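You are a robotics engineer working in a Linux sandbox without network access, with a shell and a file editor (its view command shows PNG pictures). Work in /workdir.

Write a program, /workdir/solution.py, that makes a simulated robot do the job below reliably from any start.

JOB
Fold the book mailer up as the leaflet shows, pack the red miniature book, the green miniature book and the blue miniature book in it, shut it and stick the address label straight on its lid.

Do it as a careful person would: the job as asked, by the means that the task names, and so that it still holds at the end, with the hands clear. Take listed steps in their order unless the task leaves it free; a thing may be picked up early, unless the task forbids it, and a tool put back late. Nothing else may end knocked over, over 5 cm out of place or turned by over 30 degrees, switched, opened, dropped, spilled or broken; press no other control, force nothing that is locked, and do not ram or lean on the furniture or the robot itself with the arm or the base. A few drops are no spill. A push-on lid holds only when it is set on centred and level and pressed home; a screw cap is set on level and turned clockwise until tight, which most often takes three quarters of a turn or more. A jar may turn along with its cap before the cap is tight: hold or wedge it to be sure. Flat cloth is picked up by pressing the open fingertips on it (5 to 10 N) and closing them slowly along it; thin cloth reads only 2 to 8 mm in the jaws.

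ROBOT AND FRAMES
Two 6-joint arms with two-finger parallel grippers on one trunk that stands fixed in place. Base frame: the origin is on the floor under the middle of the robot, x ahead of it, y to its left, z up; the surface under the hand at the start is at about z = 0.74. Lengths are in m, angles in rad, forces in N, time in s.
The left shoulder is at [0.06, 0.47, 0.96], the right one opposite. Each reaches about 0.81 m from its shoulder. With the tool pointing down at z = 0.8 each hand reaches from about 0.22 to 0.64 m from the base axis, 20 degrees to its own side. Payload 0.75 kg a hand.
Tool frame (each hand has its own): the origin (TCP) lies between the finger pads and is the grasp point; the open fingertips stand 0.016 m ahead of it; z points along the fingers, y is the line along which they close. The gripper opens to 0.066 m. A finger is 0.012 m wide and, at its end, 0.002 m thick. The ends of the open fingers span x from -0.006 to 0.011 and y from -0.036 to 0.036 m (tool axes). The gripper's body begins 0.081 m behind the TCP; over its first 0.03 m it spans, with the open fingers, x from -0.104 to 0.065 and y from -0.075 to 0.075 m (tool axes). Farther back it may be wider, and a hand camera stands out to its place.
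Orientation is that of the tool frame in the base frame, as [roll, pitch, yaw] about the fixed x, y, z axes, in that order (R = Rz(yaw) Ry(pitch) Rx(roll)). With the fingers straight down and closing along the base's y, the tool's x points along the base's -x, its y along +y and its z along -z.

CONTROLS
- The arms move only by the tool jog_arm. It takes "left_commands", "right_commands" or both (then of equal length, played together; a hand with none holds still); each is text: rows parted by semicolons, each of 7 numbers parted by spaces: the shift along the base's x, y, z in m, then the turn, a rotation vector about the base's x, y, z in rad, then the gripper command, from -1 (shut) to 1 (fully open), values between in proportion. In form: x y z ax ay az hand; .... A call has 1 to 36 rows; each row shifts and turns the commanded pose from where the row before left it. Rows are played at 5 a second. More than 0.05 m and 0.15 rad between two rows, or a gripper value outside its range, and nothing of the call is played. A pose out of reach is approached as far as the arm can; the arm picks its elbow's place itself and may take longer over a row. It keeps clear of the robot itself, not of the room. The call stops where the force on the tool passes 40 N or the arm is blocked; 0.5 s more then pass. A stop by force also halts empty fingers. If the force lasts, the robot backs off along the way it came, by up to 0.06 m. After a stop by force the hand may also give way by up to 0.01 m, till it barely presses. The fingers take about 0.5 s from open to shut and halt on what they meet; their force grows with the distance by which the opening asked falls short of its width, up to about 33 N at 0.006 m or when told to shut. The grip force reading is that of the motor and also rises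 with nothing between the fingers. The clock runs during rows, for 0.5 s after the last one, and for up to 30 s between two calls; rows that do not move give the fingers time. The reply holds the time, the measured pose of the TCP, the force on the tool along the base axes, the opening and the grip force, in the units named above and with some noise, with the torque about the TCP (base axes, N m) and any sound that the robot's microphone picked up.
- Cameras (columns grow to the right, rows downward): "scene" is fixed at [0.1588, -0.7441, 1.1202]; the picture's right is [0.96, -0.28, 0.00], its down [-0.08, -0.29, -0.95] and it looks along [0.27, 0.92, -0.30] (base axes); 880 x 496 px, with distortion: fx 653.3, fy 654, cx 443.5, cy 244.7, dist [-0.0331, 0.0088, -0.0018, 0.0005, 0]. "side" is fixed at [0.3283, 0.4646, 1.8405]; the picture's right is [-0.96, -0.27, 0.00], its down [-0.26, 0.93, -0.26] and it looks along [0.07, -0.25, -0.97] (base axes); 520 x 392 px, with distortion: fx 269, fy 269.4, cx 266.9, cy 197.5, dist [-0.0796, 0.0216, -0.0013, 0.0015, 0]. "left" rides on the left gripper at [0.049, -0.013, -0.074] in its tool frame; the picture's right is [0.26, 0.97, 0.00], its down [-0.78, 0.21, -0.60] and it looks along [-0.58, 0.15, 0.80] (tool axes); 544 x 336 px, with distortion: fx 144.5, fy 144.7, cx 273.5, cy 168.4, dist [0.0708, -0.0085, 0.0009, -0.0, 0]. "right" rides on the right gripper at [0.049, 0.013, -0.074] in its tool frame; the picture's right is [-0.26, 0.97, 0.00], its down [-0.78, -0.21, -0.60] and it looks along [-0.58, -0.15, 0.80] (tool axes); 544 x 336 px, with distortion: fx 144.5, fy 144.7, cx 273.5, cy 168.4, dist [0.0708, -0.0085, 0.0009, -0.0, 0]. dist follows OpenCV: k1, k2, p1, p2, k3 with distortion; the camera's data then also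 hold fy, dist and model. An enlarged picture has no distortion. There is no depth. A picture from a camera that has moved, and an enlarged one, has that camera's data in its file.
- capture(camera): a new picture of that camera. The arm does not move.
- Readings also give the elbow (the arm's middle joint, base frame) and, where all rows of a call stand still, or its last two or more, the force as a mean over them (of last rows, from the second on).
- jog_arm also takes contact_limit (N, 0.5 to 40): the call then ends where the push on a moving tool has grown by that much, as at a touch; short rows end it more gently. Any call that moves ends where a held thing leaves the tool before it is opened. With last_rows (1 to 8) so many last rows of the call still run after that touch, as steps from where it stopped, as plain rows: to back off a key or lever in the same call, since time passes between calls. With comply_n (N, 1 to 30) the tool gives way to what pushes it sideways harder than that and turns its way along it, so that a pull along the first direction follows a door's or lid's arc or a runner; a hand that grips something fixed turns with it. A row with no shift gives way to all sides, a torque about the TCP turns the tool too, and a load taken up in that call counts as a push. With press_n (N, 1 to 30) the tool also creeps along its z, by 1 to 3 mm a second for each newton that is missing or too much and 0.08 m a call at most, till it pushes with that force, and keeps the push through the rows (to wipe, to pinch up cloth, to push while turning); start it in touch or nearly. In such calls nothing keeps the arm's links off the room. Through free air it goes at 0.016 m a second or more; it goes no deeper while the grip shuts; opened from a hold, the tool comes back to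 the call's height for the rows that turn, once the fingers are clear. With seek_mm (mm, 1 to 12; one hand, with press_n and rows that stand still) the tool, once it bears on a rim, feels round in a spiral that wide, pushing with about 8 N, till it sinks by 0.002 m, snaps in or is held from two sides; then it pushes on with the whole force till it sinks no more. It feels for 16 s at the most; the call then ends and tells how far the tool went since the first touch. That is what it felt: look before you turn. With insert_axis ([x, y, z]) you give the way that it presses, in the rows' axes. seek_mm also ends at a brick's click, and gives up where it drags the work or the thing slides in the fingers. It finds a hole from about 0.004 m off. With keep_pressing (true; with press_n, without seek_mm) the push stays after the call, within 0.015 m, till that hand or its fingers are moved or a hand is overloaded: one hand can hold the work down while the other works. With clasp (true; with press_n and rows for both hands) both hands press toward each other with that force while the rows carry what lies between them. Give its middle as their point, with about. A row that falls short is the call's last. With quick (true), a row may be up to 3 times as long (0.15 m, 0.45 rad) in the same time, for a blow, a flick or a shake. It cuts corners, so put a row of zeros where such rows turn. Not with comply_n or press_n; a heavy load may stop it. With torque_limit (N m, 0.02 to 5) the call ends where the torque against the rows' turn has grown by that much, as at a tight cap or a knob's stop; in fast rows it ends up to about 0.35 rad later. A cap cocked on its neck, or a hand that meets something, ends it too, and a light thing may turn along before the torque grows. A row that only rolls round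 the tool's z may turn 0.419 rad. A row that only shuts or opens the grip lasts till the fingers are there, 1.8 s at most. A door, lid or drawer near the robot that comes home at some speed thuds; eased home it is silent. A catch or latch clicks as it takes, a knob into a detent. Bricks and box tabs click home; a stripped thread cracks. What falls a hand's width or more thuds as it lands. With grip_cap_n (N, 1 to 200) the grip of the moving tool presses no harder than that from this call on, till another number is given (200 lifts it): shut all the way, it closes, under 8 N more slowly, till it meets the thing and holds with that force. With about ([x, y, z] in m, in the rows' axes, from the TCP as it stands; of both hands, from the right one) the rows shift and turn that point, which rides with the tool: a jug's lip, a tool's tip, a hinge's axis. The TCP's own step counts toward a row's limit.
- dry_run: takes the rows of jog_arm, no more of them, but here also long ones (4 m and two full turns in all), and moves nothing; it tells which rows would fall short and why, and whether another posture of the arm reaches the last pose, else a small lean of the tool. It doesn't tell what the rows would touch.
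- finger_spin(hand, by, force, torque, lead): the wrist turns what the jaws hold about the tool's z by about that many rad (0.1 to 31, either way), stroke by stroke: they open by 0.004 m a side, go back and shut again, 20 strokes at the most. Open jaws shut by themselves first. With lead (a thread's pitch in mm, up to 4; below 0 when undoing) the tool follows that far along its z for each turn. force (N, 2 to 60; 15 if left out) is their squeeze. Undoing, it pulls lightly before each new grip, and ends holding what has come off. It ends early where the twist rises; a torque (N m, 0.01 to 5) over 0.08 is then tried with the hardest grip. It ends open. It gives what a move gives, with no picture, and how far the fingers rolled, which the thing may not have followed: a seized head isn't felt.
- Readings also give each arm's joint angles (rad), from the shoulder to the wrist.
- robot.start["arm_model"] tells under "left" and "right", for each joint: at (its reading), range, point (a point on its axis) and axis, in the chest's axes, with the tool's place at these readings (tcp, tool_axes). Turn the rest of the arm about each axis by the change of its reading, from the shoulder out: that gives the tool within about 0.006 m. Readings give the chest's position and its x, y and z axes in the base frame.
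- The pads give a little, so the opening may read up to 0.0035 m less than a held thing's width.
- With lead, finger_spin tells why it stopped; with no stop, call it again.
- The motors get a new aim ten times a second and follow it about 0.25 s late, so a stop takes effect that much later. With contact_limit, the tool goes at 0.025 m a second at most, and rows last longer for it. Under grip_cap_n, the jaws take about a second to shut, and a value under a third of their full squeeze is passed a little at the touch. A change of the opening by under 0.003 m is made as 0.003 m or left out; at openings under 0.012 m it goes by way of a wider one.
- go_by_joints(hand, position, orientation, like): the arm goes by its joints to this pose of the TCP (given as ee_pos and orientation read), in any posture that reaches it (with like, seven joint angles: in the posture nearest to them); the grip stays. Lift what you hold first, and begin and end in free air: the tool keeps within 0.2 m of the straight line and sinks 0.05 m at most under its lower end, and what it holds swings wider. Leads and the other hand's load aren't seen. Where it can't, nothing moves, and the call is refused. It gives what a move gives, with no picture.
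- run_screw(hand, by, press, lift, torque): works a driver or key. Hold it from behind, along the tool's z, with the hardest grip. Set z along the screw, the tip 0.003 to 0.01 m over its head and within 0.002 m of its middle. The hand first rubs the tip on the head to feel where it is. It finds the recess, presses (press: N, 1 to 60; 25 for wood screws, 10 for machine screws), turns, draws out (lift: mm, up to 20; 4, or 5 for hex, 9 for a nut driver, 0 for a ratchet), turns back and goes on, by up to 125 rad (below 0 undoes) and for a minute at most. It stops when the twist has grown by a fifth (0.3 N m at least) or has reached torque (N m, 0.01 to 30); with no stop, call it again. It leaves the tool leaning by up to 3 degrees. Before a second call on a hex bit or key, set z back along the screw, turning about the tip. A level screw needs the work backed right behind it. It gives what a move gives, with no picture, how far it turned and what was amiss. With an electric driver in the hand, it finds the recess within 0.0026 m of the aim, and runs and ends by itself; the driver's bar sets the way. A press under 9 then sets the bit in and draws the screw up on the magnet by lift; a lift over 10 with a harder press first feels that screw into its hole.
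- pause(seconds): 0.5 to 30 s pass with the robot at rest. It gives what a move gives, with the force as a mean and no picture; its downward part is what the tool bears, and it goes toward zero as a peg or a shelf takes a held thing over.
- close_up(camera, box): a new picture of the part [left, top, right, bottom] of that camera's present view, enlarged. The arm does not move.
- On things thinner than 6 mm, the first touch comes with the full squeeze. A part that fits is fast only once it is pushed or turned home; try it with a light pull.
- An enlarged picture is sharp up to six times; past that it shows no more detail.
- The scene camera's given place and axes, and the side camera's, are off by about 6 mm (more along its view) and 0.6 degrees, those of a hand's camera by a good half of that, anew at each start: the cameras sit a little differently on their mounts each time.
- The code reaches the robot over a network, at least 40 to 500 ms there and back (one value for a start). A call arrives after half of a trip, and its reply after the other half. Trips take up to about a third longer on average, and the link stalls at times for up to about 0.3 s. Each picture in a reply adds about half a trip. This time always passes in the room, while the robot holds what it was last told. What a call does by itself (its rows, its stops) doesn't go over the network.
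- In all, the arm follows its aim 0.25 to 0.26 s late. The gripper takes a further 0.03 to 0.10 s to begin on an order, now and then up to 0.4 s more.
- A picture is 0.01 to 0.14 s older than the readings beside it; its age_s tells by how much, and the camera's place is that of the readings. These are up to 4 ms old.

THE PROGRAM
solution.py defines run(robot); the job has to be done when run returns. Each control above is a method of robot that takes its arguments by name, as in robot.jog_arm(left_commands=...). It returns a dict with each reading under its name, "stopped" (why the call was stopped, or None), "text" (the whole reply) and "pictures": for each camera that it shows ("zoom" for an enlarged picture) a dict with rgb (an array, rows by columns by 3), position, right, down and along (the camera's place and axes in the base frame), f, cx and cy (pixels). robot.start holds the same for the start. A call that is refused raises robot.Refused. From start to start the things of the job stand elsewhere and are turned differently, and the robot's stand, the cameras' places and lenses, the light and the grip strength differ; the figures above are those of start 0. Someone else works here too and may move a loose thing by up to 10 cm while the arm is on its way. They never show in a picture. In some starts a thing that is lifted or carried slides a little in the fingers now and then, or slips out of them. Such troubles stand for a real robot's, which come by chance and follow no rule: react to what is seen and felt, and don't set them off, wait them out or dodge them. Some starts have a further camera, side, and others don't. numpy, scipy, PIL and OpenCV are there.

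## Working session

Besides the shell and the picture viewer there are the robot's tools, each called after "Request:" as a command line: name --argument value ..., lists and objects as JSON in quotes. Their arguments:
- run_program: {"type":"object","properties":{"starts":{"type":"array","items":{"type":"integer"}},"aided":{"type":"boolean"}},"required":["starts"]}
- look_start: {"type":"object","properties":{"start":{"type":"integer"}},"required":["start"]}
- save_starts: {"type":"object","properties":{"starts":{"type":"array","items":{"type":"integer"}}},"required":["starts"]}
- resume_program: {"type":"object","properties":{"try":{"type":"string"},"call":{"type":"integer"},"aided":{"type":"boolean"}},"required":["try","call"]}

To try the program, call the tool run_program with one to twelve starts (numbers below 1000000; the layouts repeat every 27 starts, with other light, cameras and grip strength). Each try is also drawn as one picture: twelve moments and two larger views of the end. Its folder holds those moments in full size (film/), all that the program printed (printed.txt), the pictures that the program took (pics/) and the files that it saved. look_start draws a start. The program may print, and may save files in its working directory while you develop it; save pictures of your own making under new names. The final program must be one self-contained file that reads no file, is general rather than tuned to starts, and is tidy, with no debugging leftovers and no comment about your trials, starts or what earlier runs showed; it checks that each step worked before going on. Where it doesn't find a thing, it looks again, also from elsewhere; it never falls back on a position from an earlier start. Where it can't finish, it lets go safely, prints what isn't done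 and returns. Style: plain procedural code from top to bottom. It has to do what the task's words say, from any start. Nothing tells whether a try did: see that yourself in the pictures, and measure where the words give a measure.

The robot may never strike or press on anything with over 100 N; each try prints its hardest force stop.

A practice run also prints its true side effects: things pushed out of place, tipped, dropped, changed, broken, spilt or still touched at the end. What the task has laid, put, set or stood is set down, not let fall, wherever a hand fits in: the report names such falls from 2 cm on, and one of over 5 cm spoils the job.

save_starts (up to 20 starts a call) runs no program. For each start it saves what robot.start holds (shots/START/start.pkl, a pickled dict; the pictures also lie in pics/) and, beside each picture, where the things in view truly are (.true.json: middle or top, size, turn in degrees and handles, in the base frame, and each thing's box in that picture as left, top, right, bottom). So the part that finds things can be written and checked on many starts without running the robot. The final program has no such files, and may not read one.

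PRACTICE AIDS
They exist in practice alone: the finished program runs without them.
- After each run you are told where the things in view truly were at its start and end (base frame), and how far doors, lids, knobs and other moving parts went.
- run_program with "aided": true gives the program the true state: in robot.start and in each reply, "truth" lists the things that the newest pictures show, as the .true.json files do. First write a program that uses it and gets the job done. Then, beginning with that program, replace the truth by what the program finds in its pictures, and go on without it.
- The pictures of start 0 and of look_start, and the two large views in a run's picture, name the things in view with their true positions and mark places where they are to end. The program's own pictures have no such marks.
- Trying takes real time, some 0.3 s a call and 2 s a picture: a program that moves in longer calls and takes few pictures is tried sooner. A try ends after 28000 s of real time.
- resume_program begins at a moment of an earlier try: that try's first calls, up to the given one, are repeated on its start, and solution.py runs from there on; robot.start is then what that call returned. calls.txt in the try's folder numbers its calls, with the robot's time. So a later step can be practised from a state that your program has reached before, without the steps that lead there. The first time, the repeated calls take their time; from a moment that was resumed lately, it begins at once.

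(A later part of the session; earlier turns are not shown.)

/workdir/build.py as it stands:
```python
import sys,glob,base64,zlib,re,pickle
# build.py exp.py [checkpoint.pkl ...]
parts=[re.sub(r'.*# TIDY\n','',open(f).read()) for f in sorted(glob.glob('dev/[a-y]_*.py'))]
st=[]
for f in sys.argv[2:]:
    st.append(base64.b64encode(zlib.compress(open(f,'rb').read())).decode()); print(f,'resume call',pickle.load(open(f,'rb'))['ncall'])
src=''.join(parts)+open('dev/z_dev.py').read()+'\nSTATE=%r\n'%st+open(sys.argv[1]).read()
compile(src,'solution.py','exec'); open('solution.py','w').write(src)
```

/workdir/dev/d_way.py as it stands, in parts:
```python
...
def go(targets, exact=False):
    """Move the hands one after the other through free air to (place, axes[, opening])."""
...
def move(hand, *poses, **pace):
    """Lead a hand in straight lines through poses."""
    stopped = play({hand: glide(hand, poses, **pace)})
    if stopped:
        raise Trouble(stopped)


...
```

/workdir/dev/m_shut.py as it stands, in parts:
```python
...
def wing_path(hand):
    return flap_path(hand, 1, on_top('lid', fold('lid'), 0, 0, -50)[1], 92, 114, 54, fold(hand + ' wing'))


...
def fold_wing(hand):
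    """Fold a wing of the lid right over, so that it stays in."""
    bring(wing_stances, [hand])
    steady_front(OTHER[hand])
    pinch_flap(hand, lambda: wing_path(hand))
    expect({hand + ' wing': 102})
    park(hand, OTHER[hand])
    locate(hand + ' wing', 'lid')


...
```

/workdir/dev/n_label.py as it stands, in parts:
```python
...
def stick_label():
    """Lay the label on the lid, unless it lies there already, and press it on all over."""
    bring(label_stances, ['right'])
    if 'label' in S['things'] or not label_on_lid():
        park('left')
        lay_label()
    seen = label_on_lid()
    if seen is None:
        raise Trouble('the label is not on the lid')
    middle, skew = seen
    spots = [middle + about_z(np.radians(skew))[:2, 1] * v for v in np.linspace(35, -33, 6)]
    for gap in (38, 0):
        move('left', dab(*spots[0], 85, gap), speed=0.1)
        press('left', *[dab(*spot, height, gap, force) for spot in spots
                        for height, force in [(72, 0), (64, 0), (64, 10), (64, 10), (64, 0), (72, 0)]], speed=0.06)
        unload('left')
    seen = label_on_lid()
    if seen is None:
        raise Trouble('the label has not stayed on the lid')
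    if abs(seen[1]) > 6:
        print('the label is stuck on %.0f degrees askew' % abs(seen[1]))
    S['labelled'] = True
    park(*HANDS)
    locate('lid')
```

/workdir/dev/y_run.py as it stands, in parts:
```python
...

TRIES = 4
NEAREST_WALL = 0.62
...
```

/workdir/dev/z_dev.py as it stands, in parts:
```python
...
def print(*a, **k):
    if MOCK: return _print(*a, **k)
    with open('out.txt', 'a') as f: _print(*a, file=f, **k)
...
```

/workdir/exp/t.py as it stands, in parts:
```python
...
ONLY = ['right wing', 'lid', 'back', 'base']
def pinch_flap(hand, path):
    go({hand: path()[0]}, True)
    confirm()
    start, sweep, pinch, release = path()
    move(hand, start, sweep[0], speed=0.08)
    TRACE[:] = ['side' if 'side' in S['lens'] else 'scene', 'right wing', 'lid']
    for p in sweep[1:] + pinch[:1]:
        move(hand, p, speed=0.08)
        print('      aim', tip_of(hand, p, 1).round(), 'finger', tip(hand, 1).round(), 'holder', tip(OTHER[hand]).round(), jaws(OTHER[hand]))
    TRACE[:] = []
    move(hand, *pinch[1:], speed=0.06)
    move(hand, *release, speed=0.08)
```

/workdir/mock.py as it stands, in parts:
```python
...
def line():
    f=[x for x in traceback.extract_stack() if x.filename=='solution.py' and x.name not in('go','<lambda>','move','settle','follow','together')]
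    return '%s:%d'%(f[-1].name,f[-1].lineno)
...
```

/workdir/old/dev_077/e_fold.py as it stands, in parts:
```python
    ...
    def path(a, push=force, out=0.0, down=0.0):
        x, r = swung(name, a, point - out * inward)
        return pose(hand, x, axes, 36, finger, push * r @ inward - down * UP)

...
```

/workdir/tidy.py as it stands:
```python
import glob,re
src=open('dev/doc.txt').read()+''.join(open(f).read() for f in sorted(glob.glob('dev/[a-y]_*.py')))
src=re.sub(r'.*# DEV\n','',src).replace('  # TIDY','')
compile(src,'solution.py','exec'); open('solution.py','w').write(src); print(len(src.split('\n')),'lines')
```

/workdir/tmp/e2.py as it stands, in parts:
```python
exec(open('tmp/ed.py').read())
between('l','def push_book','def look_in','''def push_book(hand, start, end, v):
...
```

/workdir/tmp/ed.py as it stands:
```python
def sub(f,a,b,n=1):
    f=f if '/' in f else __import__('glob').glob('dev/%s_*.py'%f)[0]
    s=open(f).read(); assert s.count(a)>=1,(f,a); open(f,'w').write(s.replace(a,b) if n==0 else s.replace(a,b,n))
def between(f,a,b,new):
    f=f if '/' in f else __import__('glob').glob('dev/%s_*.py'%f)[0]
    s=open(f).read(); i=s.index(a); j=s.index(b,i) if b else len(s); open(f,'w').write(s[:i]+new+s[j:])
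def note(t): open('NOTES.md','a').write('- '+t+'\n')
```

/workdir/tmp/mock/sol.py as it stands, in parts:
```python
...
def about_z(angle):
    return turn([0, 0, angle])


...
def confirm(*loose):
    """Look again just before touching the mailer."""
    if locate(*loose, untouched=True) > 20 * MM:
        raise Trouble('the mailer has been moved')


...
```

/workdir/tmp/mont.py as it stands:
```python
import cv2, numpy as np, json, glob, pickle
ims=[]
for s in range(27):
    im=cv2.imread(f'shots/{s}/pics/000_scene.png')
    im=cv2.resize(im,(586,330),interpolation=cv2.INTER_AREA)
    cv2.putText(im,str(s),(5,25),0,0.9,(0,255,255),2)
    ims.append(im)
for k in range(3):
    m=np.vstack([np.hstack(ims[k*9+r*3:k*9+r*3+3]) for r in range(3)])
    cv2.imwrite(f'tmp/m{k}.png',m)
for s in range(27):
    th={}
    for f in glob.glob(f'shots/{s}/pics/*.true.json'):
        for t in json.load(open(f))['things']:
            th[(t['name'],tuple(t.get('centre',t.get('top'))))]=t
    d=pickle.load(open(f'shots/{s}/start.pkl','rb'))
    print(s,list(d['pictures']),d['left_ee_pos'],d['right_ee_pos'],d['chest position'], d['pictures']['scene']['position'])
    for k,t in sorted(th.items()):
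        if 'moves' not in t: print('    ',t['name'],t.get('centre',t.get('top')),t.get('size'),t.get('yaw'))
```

```bash
cd /workdir && ls runs/110_start100/pics | grep -v json | tr '\n' ' ' | cut -c1-3000; echo; cat mont.py
```

```text
000_left.png 000_right.png 000_scene.png 000_side.png 003_scene.png 004_right.png 005_left.png 006_side.png 010_left.png 011_right.png 015_left.png 016_right.png 020_left.png 021_right.png 025_left.png 026_right.png 029_left.png 030_right.png 033_right.png 035_left.png 038_left.png 043_left.png 044_right.png 051_left.png 052_right.png 059_left.png 060_right.png 065_left.png 066_right.png 072_left.png 073_right.png 085_left.png 086_right.png 096_zoom.png 097_zoom.png 104_left.png 105_right.png 111_left.png 112_right.png 119_left.png 120_right.png 128_left.png 129_right.png 152_left.png 153_right.png 165_left.png 166_right.png 184_left.png 185_right.png 196_left.png 197_right.png 214_left.png 215_right.png 221_left.png 222_right.png 228_left.png 229_right.png 235_left.png 236_right.png 241_left.png 242_right.png 245_left.png 246_right.png 251_left.png 252_right.png 255_left.png 256_right.png 263_zoom.png 264_right.png 267_left.png 268_right.png 294_zoom.png 295_right.png 298_left.png 299_right.png 304_left.png 305_right.png 311_left.png 312_right.png 316_left.png 317_right.png 322_left.png 323_right.png 326_left.png 327_right.png 332_left.png 333_right.png 339_left.png 340_right.png 345_left.png 346_right.png 348_left.png 349_right.png 357_left.png 358_zoom.png 361_left.png 362_zoom.png 364_left.png 365_right.png 391_zoom.png 392_zoom.png 394_left.png 405_left.png 406_zoom.png 416_left.png 417_zoom.png 418_left.png 424_left.png 425_zoom.png 426_left.png 431_left.png 432_zoom.png 433_left.png 437_left.png 449_left.png 450_zoom.png 458_left.png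 459_zoom.png 460_left.png 468_left.png 469_zoom.png 470_left.png 472_left.png 483_left.png 484_zoom.png 491_left.png 492_zoom.png 493_left.png 495_left.png 496_zoom.png 497_left.png 505_left.png 506_zoom.png 507_left.png 509_left.png 510_zoom.png 511_left.png 518_left.png 519_zoom.png 520_left.png 523_zoom.png 524_right.png 532_left.png 533_right.png 541_zoom.png 542_zoom.png 547_left.png 548_zoom.png 554_left.png 555_right.png 563_zoom.png 564_zoom.png 569_zoom.png 570_zoom.png 581_zoom.png 582_right.png 591_zoom.png 592_right.png 597_zoom.png 598_right.png 604_zoom.png 605_right.png 613_zoom.png 614_right.png 640_zoom.png 641_zoom.png 643_right.png 653_zoom.png 654_right.png 659_left.png 670_zoom.png 671_zoom.png 672_left.png 682_zoom.png 683_zoom.png 684_left.png 686_zoom.png 687_zoom.png 

import cv2,sys,numpy as np
# usage: mont.py cols width files...
cols=int(sys.argv[1]); W=int(sys.argv[2]); fs=sys.argv[3:]
ims=[]
for f in fs:
    im=cv2.imread(f); im=cv2.resize(im,(W,int(W*im.shape[0]/im.shape[1])),interpolation=cv2.INTER_AREA if W<im.shape[1] else cv2.INTER_CUBIC)
    cv2.putText(im,f.split('/')[-1][:-4],(4,16),0,0.5,(0,255,255),1); ims.append(im)
H=max(i.shape[0] for i in ims)
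ims=[np.vstack([i,np.zeros((H-i.shape[0],W,3),'u1')]) for i in ims]
while len(ims)%cols: ims.append(np.zeros((H,W,3),'u1'))
cv2.imwrite('tmp/a.png',np.vstack([np.hstack(ims[i:i+cols]) for i in range(0,len(ims),cols)]))
```

```bash
cd /workdir && P=runs/110_start100/pics; python3 mont.py 2 640 $P/497_left.png $P/511_left.png $P/520_left.png $P/547_left.png; python3 - <<'E'
import re
L=open('/workdir/runs/110_start100/calls.txt').read().splitlines()
print(L[:3]); 
print([l for l in L if 'go_by' in l])
E
```

```text
['1 1.6 s go_by_joints', '2 3.4 s go_by_joints', '3 3.6 s capture']
['1 1.6 s go_by_joints', '2 3.4 s go_by_joints', '152 240.2 s go_by_joints', '154 243.2 s go_by_joints', '582 983.2 s go_by_joints', '584 986.7 s go_by_joints']
```

View /workdir/tmp/a.png

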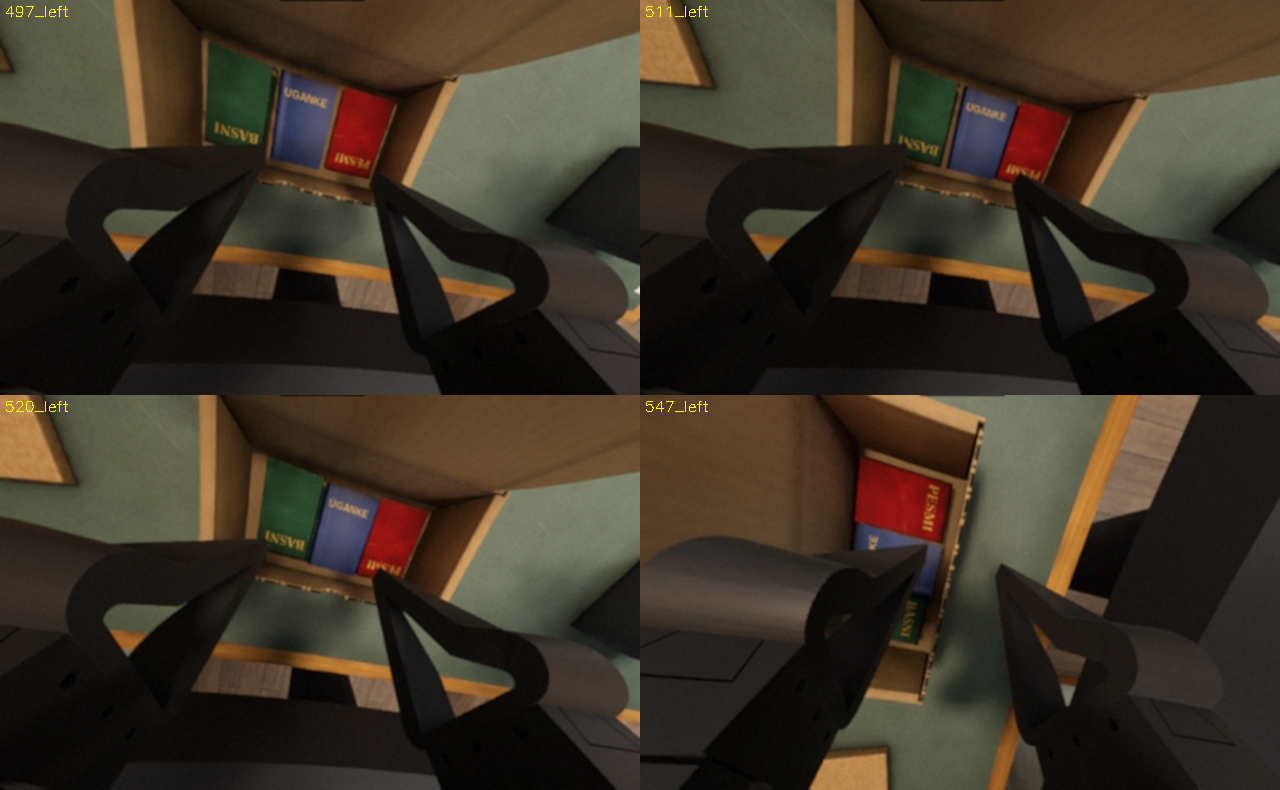

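```bash
cd /workdir && python3 - <<'E'
exec(open('tmp/ed.py').read())
sub('k','''def pinch_flap(hand, path):
    go({hand: path()[0]}, True)
    confirm()
    start, sweep, pinch, release = path()
    move(hand, start, *sweep, speed=0.08)''','''def pinch_flap(hand, path, speed=0.08):
    go({hand: path()[0]}, True)
    confirm()
    start, sweep, pinch, release = path()
    move(hand, start, *sweep, speed=speed)''')
sub('m','pinch_flap(hand, lambda: wing_path(hand))','pinch_flap(hand, lambda: wing_path(hand), 0.035)')
sub('n','''    spots = [middle + about_z(np.radians(skew))[:2, 1] * v for v in np.linspace(35, -33, 6)]
    for gap in (38, 0):
''','''    line = [middle + about_z(np.radians(skew))[:2, 1] * v for v in np.linspace(36, -34, 19)]
    for gap, spots in [(38, line[::2]), (0, line[1::2])]:
''')
sub('y','TRIES = 4','TRIES = 5')
note('start 100: all three books were inside (pics). Added wall, slower wing sweep, 19 label dabs, TRIES 5')
E
cat exp/full.py; python3 build.py exp/full.py && (python3 mock.py 3 | tail -8 & python3 mock.py 26 | tail -8; wait)
```

```text
def run(robot):
    robot = begin(robot)
    try:
        if not STATE:
            start_job(robot)
        work()
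        print('DONE', where()); _print('DONE')
    except (Trouble, robot.Refused) as trouble:
        print('not done:', trouble, where()); _print('not done:', trouble)
        stand_back()
    except SystemExit: pass
    print('cpu %.0f' % time.process_time())
time 5.0
time 5.0Traceback (most recent call last):
  File "solution.py", line 2514, in start_job
    find_books(COLOURS)
    ~~~~~~~~~~^^^^^^^^^
  File "solution.py", line 1866, in find_books
    see_wall(pics[-1])
    ~~~~~~~~^^^^^^^^^^
  File "solution.py", line 1852, in see_wall
    rim = np.clip((colours(pic)[2] - 0.17) / 0.05, -1, 1) * (arm_depth(pic) > 1)
                   ~~~~~~~^^^^^
  File "solution.py", line 679, in colours
    red, green, blue = cv2.split(cv2.GaussianBlur(pic['rgb'].astype('f4'), (0, 0), blur))
                                                  ~~~^^^^^^^
TypeError: 'NoneType' object is not subscriptable
Traceback (most recent call last):
  File "solution.py", line 2514, in start_job
    find_books(COLOURS)
    ~~~~~~~~~~^^^^^^^^^
  File "solution.py", line 1866, in find_books
    see_wall(pics[-1])
    ~~~~~~~~^^^^^^^^^^
  File "solution.py", line 1852, in see_wall
    rim = np.clip((colours(pic)[2] - 0.17) / 0.05, -1, 1) * (arm_depth(pic) > 1)
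                   ~~~~~~~^^^^^
  File "solution.py", line 679, in colours
    red, green, blue = cv2.split(cv2.GaussianBlur(pic['rgb'].astype('f4'), (0, 0), blur))
                                                  ~~~^^^^^^^
TypeError: 'NoneType' object is not subscriptable
```

```bash
cd /workdir && grep -n "see_book\|see_label\|G\[" mock.py | head -20
```

```text
47:    _rf=G['raise_flap']
48:    def rf(h): _rf(h); G['expect']({h+' outer':70,h+' top':45,h+' inner':45} if h=='right' else {h+' outer':90,h+' top':90,h+' inner':90})
49:    G['raise_flap']=rf
50:if '-q' in sys.argv: G['print']=lambda *a,**k:None
51:try: G['run'](Rb())
```

```bash
cd /workdir && sed -n 28,60p mock.py | cut -c1-260; grep -n "MOCK\|mock" dev/z_dev.py | cut -c1-220
```

```text
        if C and (k%3==0 or k==n-1): low('hands',hands_clear(S['q'],S['grip']))
    lim={'jump':-0.3,'wrist':0.17,'stand':0.015,'table':0.004,'hands':0.012}
    bad=['%s %d %s'%(k,v[0]*(57.3 if k[0] in 'jw' else 1000),v[1]) for k,v in w.items() if v[0]<lim[k.split()[0]]]
    S['clicks']+=1; S['reply']['clock']+=n*0.2+0.8; NCALL[0]+=1
    if bad or V: print('     ',len(FR),line(),n,'; '.join(bad),*([h[0]+str(np.degrees(S['q'][h]).round().astype(int).tolist()) for h in tracks] if V else []))
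    FR.append((line(),dict(S['q']),dict(S['grip']),dict(S.get('folds',{})),S['box'].copy()))
def fjump(h,q): S['aim'][h]=q; S['q'][h]=q.copy(); S['command'][h]=S['read'][h]=chain(h,q)[:2]
def fsurvey():
    S['box']=BOX
    for hand in HANDS: fjump(hand,posture(hand,*survey_pose(hand,0.33,-0.22,0.96,40,5,0)[:2]))
def frect(pics,colour,size,z,middle,reach,*yaws):
    if colour=='white': return np.r_[(box_frame()[0]+box_frame()[1][:,0]*.008)[:2],S['box'][2]] if yaws else LAB
    if S['cap']['left']==FULL_GRIP and colour not in S['things'] and 'board' in S['things'] and yaws:
        return np.r_[(box_frame()[0]+box_frame()[1][:,0]*SLOTS[colour]*MM*(1 if HELD.setdefault(colour,[]).append(1) or len(HELD[colour])>1 else .47))[:2],S['box'][2]]
    return BOOKS[COLOURS.index(colour)]
class Rb:
    start=pickle.load(open('shots/%d/start.pkl'%N,'rb')); Refused=ZeroDivisionError
G.update(play=fplay,jump=fjump,settle=lambda *a,**k:None,look=lambda *a,**k:None,survey=fsurvey,find_rectangle=frect,set_gauge=lambda:None,checkpoint=lambda *a:None,MOCK=True)
if '-r' in sys.argv:
    _rf=G['raise_flap']
    def rf(h): _rf(h); G['expect']({h+' outer':70,h+' top':45,h+' inner':45} if h=='right' else {h+' outer':90,h+' top':90,h+' inner':90})
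    G['raise_flap']=rf
if '-q' in sys.argv: G['print']=lambda *a,**k:None
try: G['run'](Rb())
except Exception: traceback.print_exc(limit=-4)
print('time',S['reply']['clock'])
pick=[int(a) for a in sys.argv[2:] if a.lstrip('-').isdigit()]
if pick:
    ims=[]
    for i in pick:
        S['box']=FR[i][4]; ims.append(draw(*FR[i][1:4]))
    cv2.imwrite('tmp/a.png',np.vstack(ims))
4:NCALL = [0]; MOCK = False; CHEAT = True; STOP = None; LOG = []; CLICKS = []
7:    if MOCK: return _print(*a, **k)
56:    if not MOCK: checkpoint('%03d' % NCALL[0])
89:    if MOCK: return
95:    if MOCK: return 0
123:    if MOCK or not aided(): return ''
```

```bash
cd /workdir && sed -i "s/set_gauge=lambda:None,/set_gauge=lambda:None,see_wall=lambda p:S.update(wall=0.647 if max(b[1] for b in BOOKS)<0.56 else 0.75),/" mock.py && (python3 mock.py 3 > tmp/o1.txt 2>&1 & python3 mock.py 26 > tmp/o2.txt 2>&1; wait); tail -6 tmp/o1.txt tmp/o2.txt | cut -c1-200
```

```text
tail: option used in invalid context -- 6
```

```bash
cd /workdir && for f in tmp/o1.txt tmp/o2.txt; do tail -n 7 $f | cut -c1-200; done; python3 tidy.py; wc -l solution.py; python3 -m pyflakes solution.py 2>&1 | head; grep -n "DEV\|TIDY" solution.py | head
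```

```text
   label held (np.float64(177.5), array([ 18. , -34.5]))
   label seen [ 8. -0.  0.]
   label seen [ 8. -0.  0.]
DONE 420,70,-90 B90 F88 LW90 L90 RW90 T90
DONE
cpu 36
time 833.7999999999993
   label held (np.float64(177.5), array([ 18. , -34.5]))
   label seen [ 8. -0.  0.]
   label seen [ 8. -0.  0.]
DONE 420,70,-90 B90 F88 LW90 L90 RW90 T90
DONE
cpu 37
time 839.3999999999993
2536 lines
2535 solution.py
python3.13: No module named pyflakes
```

Request:
run_program --starts '[112,113,115,117,119,121,123,125,129,132,133,134]'

```text
start 112: the program ran to its end; ended at 1059 s after 623 calls; force stops 0; side effects: none; picture: runs/114_start112/film.png
truly, at the start (base frame, m): book mailer middle [0.381, -0.025, 0.741], turned -89.0 degrees; miniature book middle [0.544, 0.475, 0.76], turned -153.0 degrees; book mailer inside top [0.385, -0.025, 0.743], turned -89.0 degrees; miniature book middle [0.597, 0.381, 0.76], turned -150.0 degrees; miniature book middle [0.651, 0.287, 0.76], turned -147.0 degrees; address label middle [0.383, -0.333, 0.815], turned -123.0 degrees; book mailer front wall middle [0.298, -0.027, 0.741], turned to 0.0 degrees (shut 90.0, open 0.0); book mailer left inner wall middle [0.378, 0.179, 0.741], turned to -0.0 degrees (shut 90.0, open 0.0); book mailer back wall middle [0.464, -0.024, 0.741], turned to -0.0 degrees (shut 90.0, open 0.0); book mailer right front ear middle [0.302, -0.149, 0.741], turned to -0.0 degrees (shut 90.0, open 0.0); book mailer left wall top middle [0.378, 0.145, 0.741], turned to -0.0 degrees (shut 90.0, open 0.0); book mailer right outer wall middle [0.384, -0.16, 0.741], turned to -0.0 degrees (shut 90.0, open 0.0); book mailer left front ear middle [0.297, 0.096, 0.741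], turned to -0.0 degrees (shut 90.0, open 0.0); book mailer left outer wall middle [0.379, 0.11, 0.741], turned to -0.0 degrees (shut 90.0, open 0.0); book mailer right back ear middle [0.465, -0.146, 0.741], turned to 0.0 degrees (shut 90.0, open 0.0); book mailer right wall top middle [0.384, -0.195, 0.741], turned to -0.0 degrees (shut 90.0, open 0.0)
truly, at the end (base frame, m): book mailer middle [0.377, 0.074, 0.741], turned -87.0 degrees; miniature book middle [0.379, 0.017, 0.751], turned 93.0 degrees; book mailer inside top [0.381, 0.075, 0.743], turned -87.0 degrees; miniature book middle [0.379, 0.137, 0.751], turned -89.0 degrees; miniature book middle [0.378, 0.074, 0.751], turned -89.0 degrees; address label middle [0.375, 0.066, 0.804], turned -88.0 degrees; book mailer right wall top middle [0.381, -0.026, 0.804], turned to 94.7 degrees (shut 90.0, open 0.0); book mailer left wall top middle [0.373, 0.174, 0.804], turned to 92.1 degrees (shut 90.0, open 0.0); book mailer right outer wall middle [0.382, -0.029, 0.773], turned to 89.6 degrees (shut 90.0, open 0.0); book mailer right lid wing middle [0.383, -0.018, 0.779], turned to 89.0 degrees (shut 90.0, open 0.0); book mailer right front ear middle [0.352, -0.027, 0.772], turned to 89.5 degrees (shut 90.0, open 0.0); book mailer right inner wall middle [0.381, -0.022, 0.773], turned to 84.6 degrees (shut 90.0, open 0.0); book mailer left outer wall middle [0.373, 0.178, 0.773], turned to 89.6 degrees (shut 90.0, open 0.0); book mailer right back ear middle [0.41, -0.024, 0.771], turned to 89.5 degrees (shut 90.0, open 0.0); book mailer left lid wing middle [0.375, 0.166, 0.779], turned to 90.0 degrees (shut 90.0, open 0.0); book mailer left inner wall middle [0.373, 0.171, 0.774], turned to 87.2 degrees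 (shut 90.0, open 0.0)
truly, parts that move: book mailer front wall turns from 90 (shut) to 0 (open) degrees: 0 at the start, 0 to 160.2 on the way, 89.2 at the end; book mailer left inner wall turns from 90 (shut) to 0 (open) degrees: -0 at the start, -0 to 110.3 on the way, 87.2 at the end; book mailer back wall turns from 90 (shut) to 0 (open) degrees: -0 at the start, -0 to 91.9 on the way, 91.2 at the end; book mailer right front ear turns from 90 (shut) to 0 (open) degrees: -0 at the start, -75 to 172 on the way, 89.5 at the end; book mailer left wall top turns from 90 (shut) to 0 (open) degrees: -0 at the start, -0.4 to 98.5 on the way, 92.1 at the end; book mailer right outer wall turns from 90 (shut) to 0 (open) degrees: -0 at the start, -0 to 90.5 on the way, 89.6 at the end; book mailer left front ear turns from 90 (shut) to 0 (open) degrees: -0 at the start, -75 to 172 on the way, 89.4 at the end; book mailer left outer wall turns from 90 (shut) to 0 (open) degrees: -0 at the start, -0 to 90.5 on the way, 89.6 at the end
raise the back wall
raise the front wall
bend the left wing back
fold the left back ear in
fold the left front ear in
raise the left wall
roll the left wall in
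fold the right back ear in
fold the right front ear in
raise the right wall
roll the right wall in
pack the red book
pack the green book
pack the blue book
fold the left wing in
fold the right wing in
shut the lid
stick the label on
done: the mailer is folded, packed, shut and labelled

start 113: the program ran to its end; ended at 1046 s after 631 calls; force stops 1, the hardest at 40 N; side effects: none; picture: runs/114_start113/film.png
truly, at the start (base frame, m): book mailer middle [0.307, 0.048, 0.741], turned -121.0 degrees; miniature book middle [0.539, 0.433, 0.76], turned 91.0 degrees; book mailer inside top [0.311, 0.046, 0.743], turned -121.0 degrees; miniature book middle [0.432, 0.427, 0.76], turned 94.0 degrees; miniature book middle [0.324, 0.42, 0.76], turned 97.0 degrees; address label middle [0.325, -0.312, 0.815], turned -63.0 degrees; book board middle [0.432, 0.427, 0.746], turned 94.0 degrees; book mailer back wall middle [0.379, 0.006, 0.741], turned to -0.0 degrees (shut 90.0, open 0.0); book mailer right back ear middle [0.315, -0.099, 0.741], turned to 0.0 degrees (shut 90.0, open 0.0); book mailer lid middle [0.449, -0.036, 0.741], turned to -0.0 degrees (shut 90.0, open 0.0); book mailer right outer wall middle [0.238, -0.068, 0.741], turned to -0.0 degrees (shut 90.0, open 0.0); book mailer right lid wing middle [0.39, -0.135, 0.741], turned to 0.0 degrees (shut 90.0, open 0.0); book mailer right wall top middle [0.221, -0.098, 0.741], turned to -0.0 degrees (shut 90.0, open 0.0); book mailer front wall middle [0.236, 0.09, 0.741], turned to 0.0 degrees (shut 90.0, open 0.0); book mailer left back ear middle [0.44, 0.112, 0.741], turned to 0.0 degrees (shut 90.0, open 0.0); book mailer right front ear middle [0.175, -0.016, 0.741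], turned to -0.0 degrees (shut 90.0, open 0.0)
truly, at the end (base frame, m): book mailer middle [0.369, 0.094, 0.741], turned -94.0 degrees; miniature book middle [0.371, 0.038, 0.751], turned -93.0 degrees; book mailer inside top [0.373, 0.094, 0.743], turned -94.0 degrees; miniature book middle [0.376, 0.147, 0.751], turned -95.0 degrees; miniature book middle [0.37, 0.092, 0.751], turned -94.0 degrees; address label middle [0.365, 0.089, 0.804], turned -94.0 degrees; book mailer right wall top middle [0.363, -0.006, 0.804], turned to 94.7 degrees (shut 90.0, open 0.0); book mailer left wall top middle [0.376, 0.194, 0.804], turned to 92.9 degrees (shut 90.0, open 0.0); book mailer right outer wall middle [0.363, -0.009, 0.773], turned to 89.6 degrees (shut 90.0, open 0.0); book mailer right front ear middle [0.334, -0.004, 0.772], turned to 89.4 degrees (shut 90.0, open 0.0); book mailer right lid wing middle [0.365, 0.002, 0.779], turned to 89.0 degrees (shut 90.0, open 0.0); book mailer right inner wall middle [0.363, -0.002, 0.773], turned to 84.6 degrees (shut 90.0, open 0.0); book mailer left outer wall middle [0.376, 0.198, 0.773], turned to 89.6 degrees (shut 90.0, open 0.0); book mailer left lid wing middle [0.377, 0.186, 0.779], turned to 89.1 degrees (shut 90.0, open 0.0); book mailer left front ear middle [0.346, 0.196, 0.772], turned to 89.4 degrees (shut 90.0, open 0.0); book mailer right back ear middle [0.391, -0.007, 0.771], turned to 89.5 degrees (shut 90.0, open 0.0)
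truly, parts that move: book mailer back wall turns from 90 (shut) to 0 (open) degrees: -0 at the start, -0 to 92.2 on the way, 91.2 at the end; book mailer right back ear turns from 90 (shut) to 0 (open) degrees: 0 at the start, -66.2 to 172 on the way, 89.5 at the end; book mailer lid turns from 90 (shut) to 0 (open) degrees: -0 at the start, -10.4 to 91.5 on the way, 91.5 at the end; book mailer right outer wall turns from 90 (shut) to 0 (open) degrees: -0 at the start, -0 to 90.5 on the way, 89.6 at the end; book mailer right lid wing turns from 90 (shut) to 0 (open) degrees: 0 at the start, -15.6 to 172 on the way, 89 at the end; book mailer right wall top turns from 90 (shut) to 0 (open) degrees: -0 at the start, -0.4 to 98.9 on the way, 94.7 at the end; book mailer front wall turns from 90 (shut) to 0 (open) degrees: 0 at the start, 0 to 143 on the way, 89.2 at the end; book mailer left back ear turns from 90 (shut) to 0 (open) degrees: 0 at the start, -66.2 to 172 on the way, 89.5 at the end
raise the back wall
raise the front wall
fold the left back ear in
fold the left front ear in
raise the left wall
roll the left wall in
bend the right wing back
fold the right back ear in
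fold the right front ear in
raise the right wall
roll the right wall in
pack the red book
pack the green book
pack the blue book
fold the left wing in
fold the right wing in
shut the lid
stick the label on
done: the mailer is folded, packed, shut and labelled

start 115: the program ran to its end; ended at 1541 s after 749 calls; force stops 2, the hardest at 40 N; side effects: none; picture: runs/114_start115/film.png
truly, at the start (base frame, m): book mailer middle [0.335, 0.048, 0.741], turned -74.0 degrees; miniature book middle [0.496, 0.317, 0.76], turned -25.0 degrees; book mailer inside top [0.339, 0.05, 0.743], turned -74.0 degrees; miniature book middle [0.536, 0.417, 0.76], turned -22.0 degrees; miniature book middle [0.576, 0.517, 0.76], turned -19.0 degrees; address label middle [0.381, -0.276, 0.815], turned -99.0 degrees; book mailer front wall middle [0.256, 0.025, 0.741], turned to 0.0 degrees (shut 90.0, open 0.0); book mailer right front ear middle [0.291, -0.092, 0.741], turned to -0.0 degrees (shut 90.0, open 0.0); book mailer right outer wall middle [0.373, -0.081, 0.741], turned to -0.0 degrees (shut 90.0, open 0.0); book mailer right wall top middle [0.383, -0.115, 0.741], turned to -0.0 degrees (shut 90.0, open 0.0); book mailer back wall middle [0.415, 0.072, 0.741], turned to -0.0 degrees (shut 90.0, open 0.0); book mailer left front ear middle [0.223, 0.143, 0.741], turned to -0.0 degrees (shut 90.0, open 0.0); book mailer right back ear middle [0.448, -0.047, 0.741], turned to 0.0 degrees (shut 90.0, open 0.0); book mailer left inner wall middle [0.279, 0.244, 0.741], turned to -0.0 degrees (shut 90.0, open 0.0); book mailer right inner wall middle [0.392, -0.147, 0.741], turned to -0.0 degrees (shut 90.0, open 0.0); book mailer left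 wall top middle [0.288, 0.212, 0.741], turned to -0.0 degrees (shut 90.0, open 0.0)
truly, at the end (base frame, m): book mailer middle [0.363, 0.1, 0.741], turned -92.0 degrees; miniature book middle [0.362, 0.044, 0.751], turned 88.0 degrees; book mailer inside top [0.367, 0.099, 0.743], turned -92.0 degrees; miniature book middle [0.369, 0.156, 0.751], turned 85.0 degrees; miniature book middle [0.363, 0.1, 0.751], turned 88.0 degrees; address label middle [0.359, 0.095, 0.804], turned -92.0 degrees; book mailer right wall top middle [0.36, -0.001, 0.804], turned to 91.6 degrees (shut 90.0, open 0.0); book mailer left wall top middle [0.367, 0.2, 0.805], turned to 90.2 degrees (shut 90.0, open 0.0); book mailer right outer wall middle [0.36, -0.004, 0.773], turned to 89.6 degrees (shut 90.0, open 0.0); book mailer right lid wing middle [0.362, 0.007, 0.779], turned to 89.2 degrees (shut 90.0, open 0.0); book mailer right front ear middle [0.33, 0.001, 0.772], turned to 89.4 degrees (shut 90.0, open 0.0); book mailer right inner wall middle [0.36, 0.003, 0.774], turned to 87.7 degrees (shut 90.0, open 0.0); book mailer left outer wall middle [0.367, 0.203, 0.773], turned to 89.6 degrees (shut 90.0, open 0.0); book mailer left lid wing middle [0.368, 0.192, 0.779], turned to 89.1 degrees (shut 90.0, open 0.0); book mailer left front ear middle [0.337, 0.201, 0.772], turned to 89.7 degrees (shut 90.0, open 0.0); book mailer right back ear middle [0.388, -0.001, 0.771], turned to 89.5 degrees (shut 90.0, open 0.0)
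truly, parts that move: book mailer front wall turns from 90 (shut) to 0 (open) degrees: 0 at the start, 0 to 160.7 on the way, 89.2 at the end; book mailer right front ear turns from 90 (shut) to 0 (open) degrees: -0 at the start, -76.7 to 172 on the way, 89.4 at the end; book mailer right outer wall turns from 90 (shut) to 0 (open) degrees: -0 at the start, -2.4 to 90.7 on the way, 89.6 at the end; book mailer right wall top turns from 90 (shut) to 0 (open) degrees: -0 at the start, -0.3 to 98.9 on the way, 91.6 at the end; book mailer back wall turns from 90 (shut) to 0 (open) degrees: -0 at the start, -0 to 143.1 on the way, 91.2 at the end; book mailer left front ear turns from 90 (shut) to 0 (open) degrees: -0 at the start, -76.7 to 172 on the way, 89.7 at the end; book mailer right back ear turns from 90 (shut) to 0 (open) degrees: 0 at the start, -73.6 to 172 on the way, 89.5 at the end; book mailer left inner wall turns from 90 (shut) to 0 (open) degrees: -0 at the start, -0.1 to 109.4 on the way, 89.2 at the end
raise the back wall
raise the front wall
crease the back wall
bend the left wing back
fold the left back ear in
crease the back wall
fold the left back ear in
fold the left front ear in
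raise the left wall
roll the left wall in
fold the right back ear in
fold the right front ear in
fold the right front ear in
raise the right wall
roll the right wall in
pack the red book
pack the green book
pack the blue book
fold the left wing in
fold the right wing in
shut the lid
stick the label on
done: the mailer is folded, packed, shut and labelled

start 117: the program ran to its end; ended at 1148 s after 660 calls; force stops 0; side effects: none; picture: runs/114_start117/film.png
truly, at the start (base frame, m): book mailer middle [0.35, 0.075, 0.741], turned -123.0 degrees; miniature book middle [0.506, 0.328, 0.76], turned -40.0 degrees; book mailer inside top [0.353, 0.073, 0.743], turned -123.0 degrees; miniature book middle [0.571, 0.415, 0.76], turned -37.0 degrees; miniature book middle [0.636, 0.501, 0.76], turned -34.0 degrees; address label middle [0.396, -0.253, 0.815], turned -104.0 degrees; book mailer right back ear middle [0.353, -0.072, 0.741], turned to 0.0 degrees (shut 90.0, open 0.0); book mailer right outer wall middle [0.278, -0.039, 0.741], turned to -0.0 degrees (shut 90.0, open 0.0); book mailer back wall middle [0.42, 0.031, 0.741], turned to -0.0 degrees (shut 90.0, open 0.0); book mailer right wall top middle [0.259, -0.068, 0.741], turned to -0.0 degrees (shut 90.0, open 0.0); book mailer right lid wing middle [0.427, -0.11, 0.741], turned to 0.0 degrees (shut 90.0, open 0.0); book mailer right inner wall middle [0.241, -0.097, 0.741], turned to -0.0 degrees (shut 90.0, open 0.0); book mailer lid middle [0.489, -0.013, 0.741], turned to -0.0 degrees (shut 90.0, open 0.0); book mailer right front ear middle [0.215, 0.016, 0.741], turned to -0.0 degrees (shut 90.0, open 0.0); book mailer front wall middle [0.28, 0.12, 0.741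], turned to 0.0 degrees (shut 90.0, open 0.0); book mailer left inner wall middle [0.46, 0.247, 0.741], turned to -0.0 degrees (shut 90.0, open 0.0)
truly, at the end (base frame, m): book mailer middle [0.369, 0.095, 0.741], turned -89.0 degrees; miniature book middle [0.37, 0.04, 0.751], turned 90.0 degrees; book mailer inside top [0.373, 0.095, 0.743], turned -89.0 degrees; miniature book middle [0.37, 0.152, 0.751], turned 90.0 degrees; miniature book middle [0.371, 0.095, 0.751], turned -88.0 degrees; address label middle [0.365, 0.087, 0.804], turned -89.0 degrees; book mailer right wall top middle [0.371, -0.005, 0.804], turned to 94.7 degrees (shut 90.0, open 0.0); book mailer left wall top middle [0.367, 0.195, 0.805], turned to 84.8 degrees (shut 90.0, open 0.0); book mailer right outer wall middle [0.371, -0.008, 0.773], turned to 89.6 degrees (shut 90.0, open 0.0); book mailer right lid wing middle [0.373, 0.003, 0.779], turned to 89.0 degrees (shut 90.0, open 0.0); book mailer right front ear middle [0.342, -0.005, 0.772], turned to 89.5 degrees (shut 90.0, open 0.0); book mailer left outer wall middle [0.367, 0.199, 0.773], turned to 89.6 degrees (shut 90.0, open 0.0); book mailer right inner wall middle [0.371, -0.001, 0.773], turned to 84.6 degrees (shut 90.0, open 0.0); book mailer left lid wing middle [0.369, 0.188, 0.779], turned to 89.1 degrees (shut 90.0, open 0.0); book mailer left front ear middle [0.338, 0.195, 0.772], turned to 89.4 degrees (shut 90.0, open 0.0); book mailer left inner wall middle [0.367, 0.192, 0.774], turned to 94.5 degrees (shut 90.0, open 0.0)
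truly, parts that move: book mailer right back ear turns from 90 (shut) to 0 (open) degrees: 0 at the start, -51.4 to 172 on the way, 89.5 at the end; book mailer right outer wall turns from 90 (shut) to 0 (open) degrees: -0 at the start, -0 to 90.5 on the way, 89.6 at the end; book mailer back wall turns from 90 (shut) to 0 (open) degrees: -0 at the start, -0 to 91.2 on the way, 91.2 at the end; book mailer right wall top turns from 90 (shut) to 0 (open) degrees: -0 at the start, -0.4 to 98.9 on the way, 94.7 at the end; book mailer right lid wing turns from 90 (shut) to 0 (open) degrees: 0 at the start, -15.3 to 172 on the way, 89 at the end; book mailer right inner wall turns from 90 (shut) to 0 (open) degrees: -0 at the start, -0 to 110.2 on the way, 84.6 at the end; book mailer lid turns from 90 (shut) to 0 (open) degrees: -0 at the start, -9.6 to 91.5 on the way, 91.5 at the end; book mailer right front ear turns from 90 (shut) to 0 (open) degrees: -0 at the start, -75.8 to 172 on the way, 89.5 at the end
raise the back wall
raise the front wall
fold the left back ear in
fold the left front ear in
raise the left wall
roll the left wall in
bend the right wing back
fold the right back ear in
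fold the right front ear in
raise the right wall
roll the right wall in
pack the red book
pack the green book
pack the blue book
fold the left wing in
fold the right wing in
shut the lid
stick the label on
done: the mailer is folded, packed, shut and labelled

start 119: the program ran to its end; ended at 1127 s after 626 calls; force stops 0; side effects: none; picture: runs/114_start119/film.png
truly, at the start (base frame, m): book mailer middle [0.377, 0.075, 0.741], turned -116.0 degrees; miniature book middle [0.57, 0.324, 0.76], turned 8.0 degrees; book mailer inside top [0.38, 0.073, 0.743], turned -116.0 degrees; miniature book middle [0.549, 0.43, 0.76], turned 11.0 degrees; miniature book middle [0.528, 0.535, 0.76], turned 14.0 degrees; address label middle [0.378, -0.344, 0.815], turned -87.0 degrees; book mailer right outer wall middle [0.318, -0.047, 0.741], turned to -0.0 degrees (shut 90.0, open 0.0); book mailer right front ear middle [0.25, 0.0, 0.741], turned to -0.0 degrees (shut 90.0, open 0.0); book mailer right wall top middle [0.303, -0.078, 0.741], turned to -0.0 degrees (shut 90.0, open 0.0); book mailer right inner wall middle [0.289, -0.109, 0.741], turned to -0.0 degrees (shut 90.0, open 0.0); book mailer right back ear middle [0.397, -0.071, 0.741], turned to 0.0 degrees (shut 90.0, open 0.0); book mailer front wall middle [0.302, 0.111, 0.741], turned to 0.0 degrees (shut 90.0, open 0.0); book mailer back wall middle [0.452, 0.039, 0.741], turned to -0.0 degrees (shut 90.0, open 0.0); book mailer left inner wall middle [0.465, 0.259, 0.741], turned to -0.0 degrees (shut 90.0, open 0.0); book mailer left front ear middle [0.356, 0.221, 0.741], turned to -0.0 degrees (shut 90.0, open 0.0); book mailer left wall top middle [0.45, 0.228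, 0.741], turned to -0.0 degrees (shut 90.0, open 0.0)
truly, at the end (base frame, m): book mailer middle [0.395, 0.069, 0.741], turned -90.0 degrees; miniature book middle [0.397, 0.014, 0.751], turned -90.0 degrees; book mailer inside top [0.399, 0.069, 0.743], turned -90.0 degrees; miniature book middle [0.396, 0.128, 0.751], turned -90.0 degrees; miniature book middle [0.396, 0.07, 0.751], turned -89.0 degrees; address label middle [0.394, 0.062, 0.804], turned -91.0 degrees; book mailer left wall top middle [0.394, 0.169, 0.805], turned to 87.5 degrees (shut 90.0, open 0.0); book mailer right wall top middle [0.395, -0.032, 0.804], turned to 94.7 degrees (shut 90.0, open 0.0); book mailer left outer wall middle [0.394, 0.172, 0.773], turned to 89.6 degrees (shut 90.0, open 0.0); book mailer left lid wing middle [0.396, 0.161, 0.779], turned to 89.1 degrees (shut 90.0, open 0.0); book mailer left front ear middle [0.365, 0.169, 0.772], turned to 89.4 degrees (shut 90.0, open 0.0); book mailer left inner wall middle [0.394, 0.165, 0.774], turned to 91.9 degrees (shut 90.0, open 0.0); book mailer right outer wall middle [0.395, -0.035, 0.773], turned to 89.6 degrees (shut 90.0, open 0.0); book mailer right lid wing middle [0.396, -0.024, 0.779], turned to 89.8 degrees (shut 90.0, open 0.0); book mailer right front ear middle [0.366, -0.032, 0.772], turned to 89.5 degrees (shut 90.0, open 0.0); book mailer right inner wall middle [0.395, -0.028, 0.773], turned to 84.6 degrees (shut 90.0, open 0.0)
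truly, parts that move: book mailer right outer wall turns from 90 (shut) to 0 (open) degrees: -0 at the start, -0 to 90.5 on the way, 89.6 at the end; book mailer right front ear turns from 90 (shut) to 0 (open) degrees: -0 at the start, -74.1 to 172 on the way, 89.5 at the end; book mailer right wall top turns from 90 (shut) to 0 (open) degrees: -0 at the start, -0.5 to 98.8 on the way, 94.7 at the end; book mailer right inner wall turns from 90 (shut) to 0 (open) degrees: -0 at the start, -0 to 110.6 on the way, 84.6 at the end; book mailer right back ear turns from 90 (shut) to 0 (open) degrees: 0 at the start, -61.2 to 172 on the way, 89.5 at the end; book mailer front wall turns from 90 (shut) to 0 (open) degrees: 0 at the start, 0 to 160 on the way, 89.2 at the end; book mailer back wall turns from 90 (shut) to 0 (open) degrees: -0 at the start, -0 to 92.4 on the way, 91.2 at the end; book mailer left inner wall turns from 90 (shut) to 0 (open) degrees: -0 at the start, -0 to 110.8 on the way, 91.9 at the end
raise the back wall
raise the front wall
fold the left back ear in
fold the left front ear in
raise the left wall
roll the left wall in
bend the right wing back
fold the right back ear in
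fold the right front ear in
raise the right wall
roll the right wall in
pack the red book
pack the green book
pack the blue book
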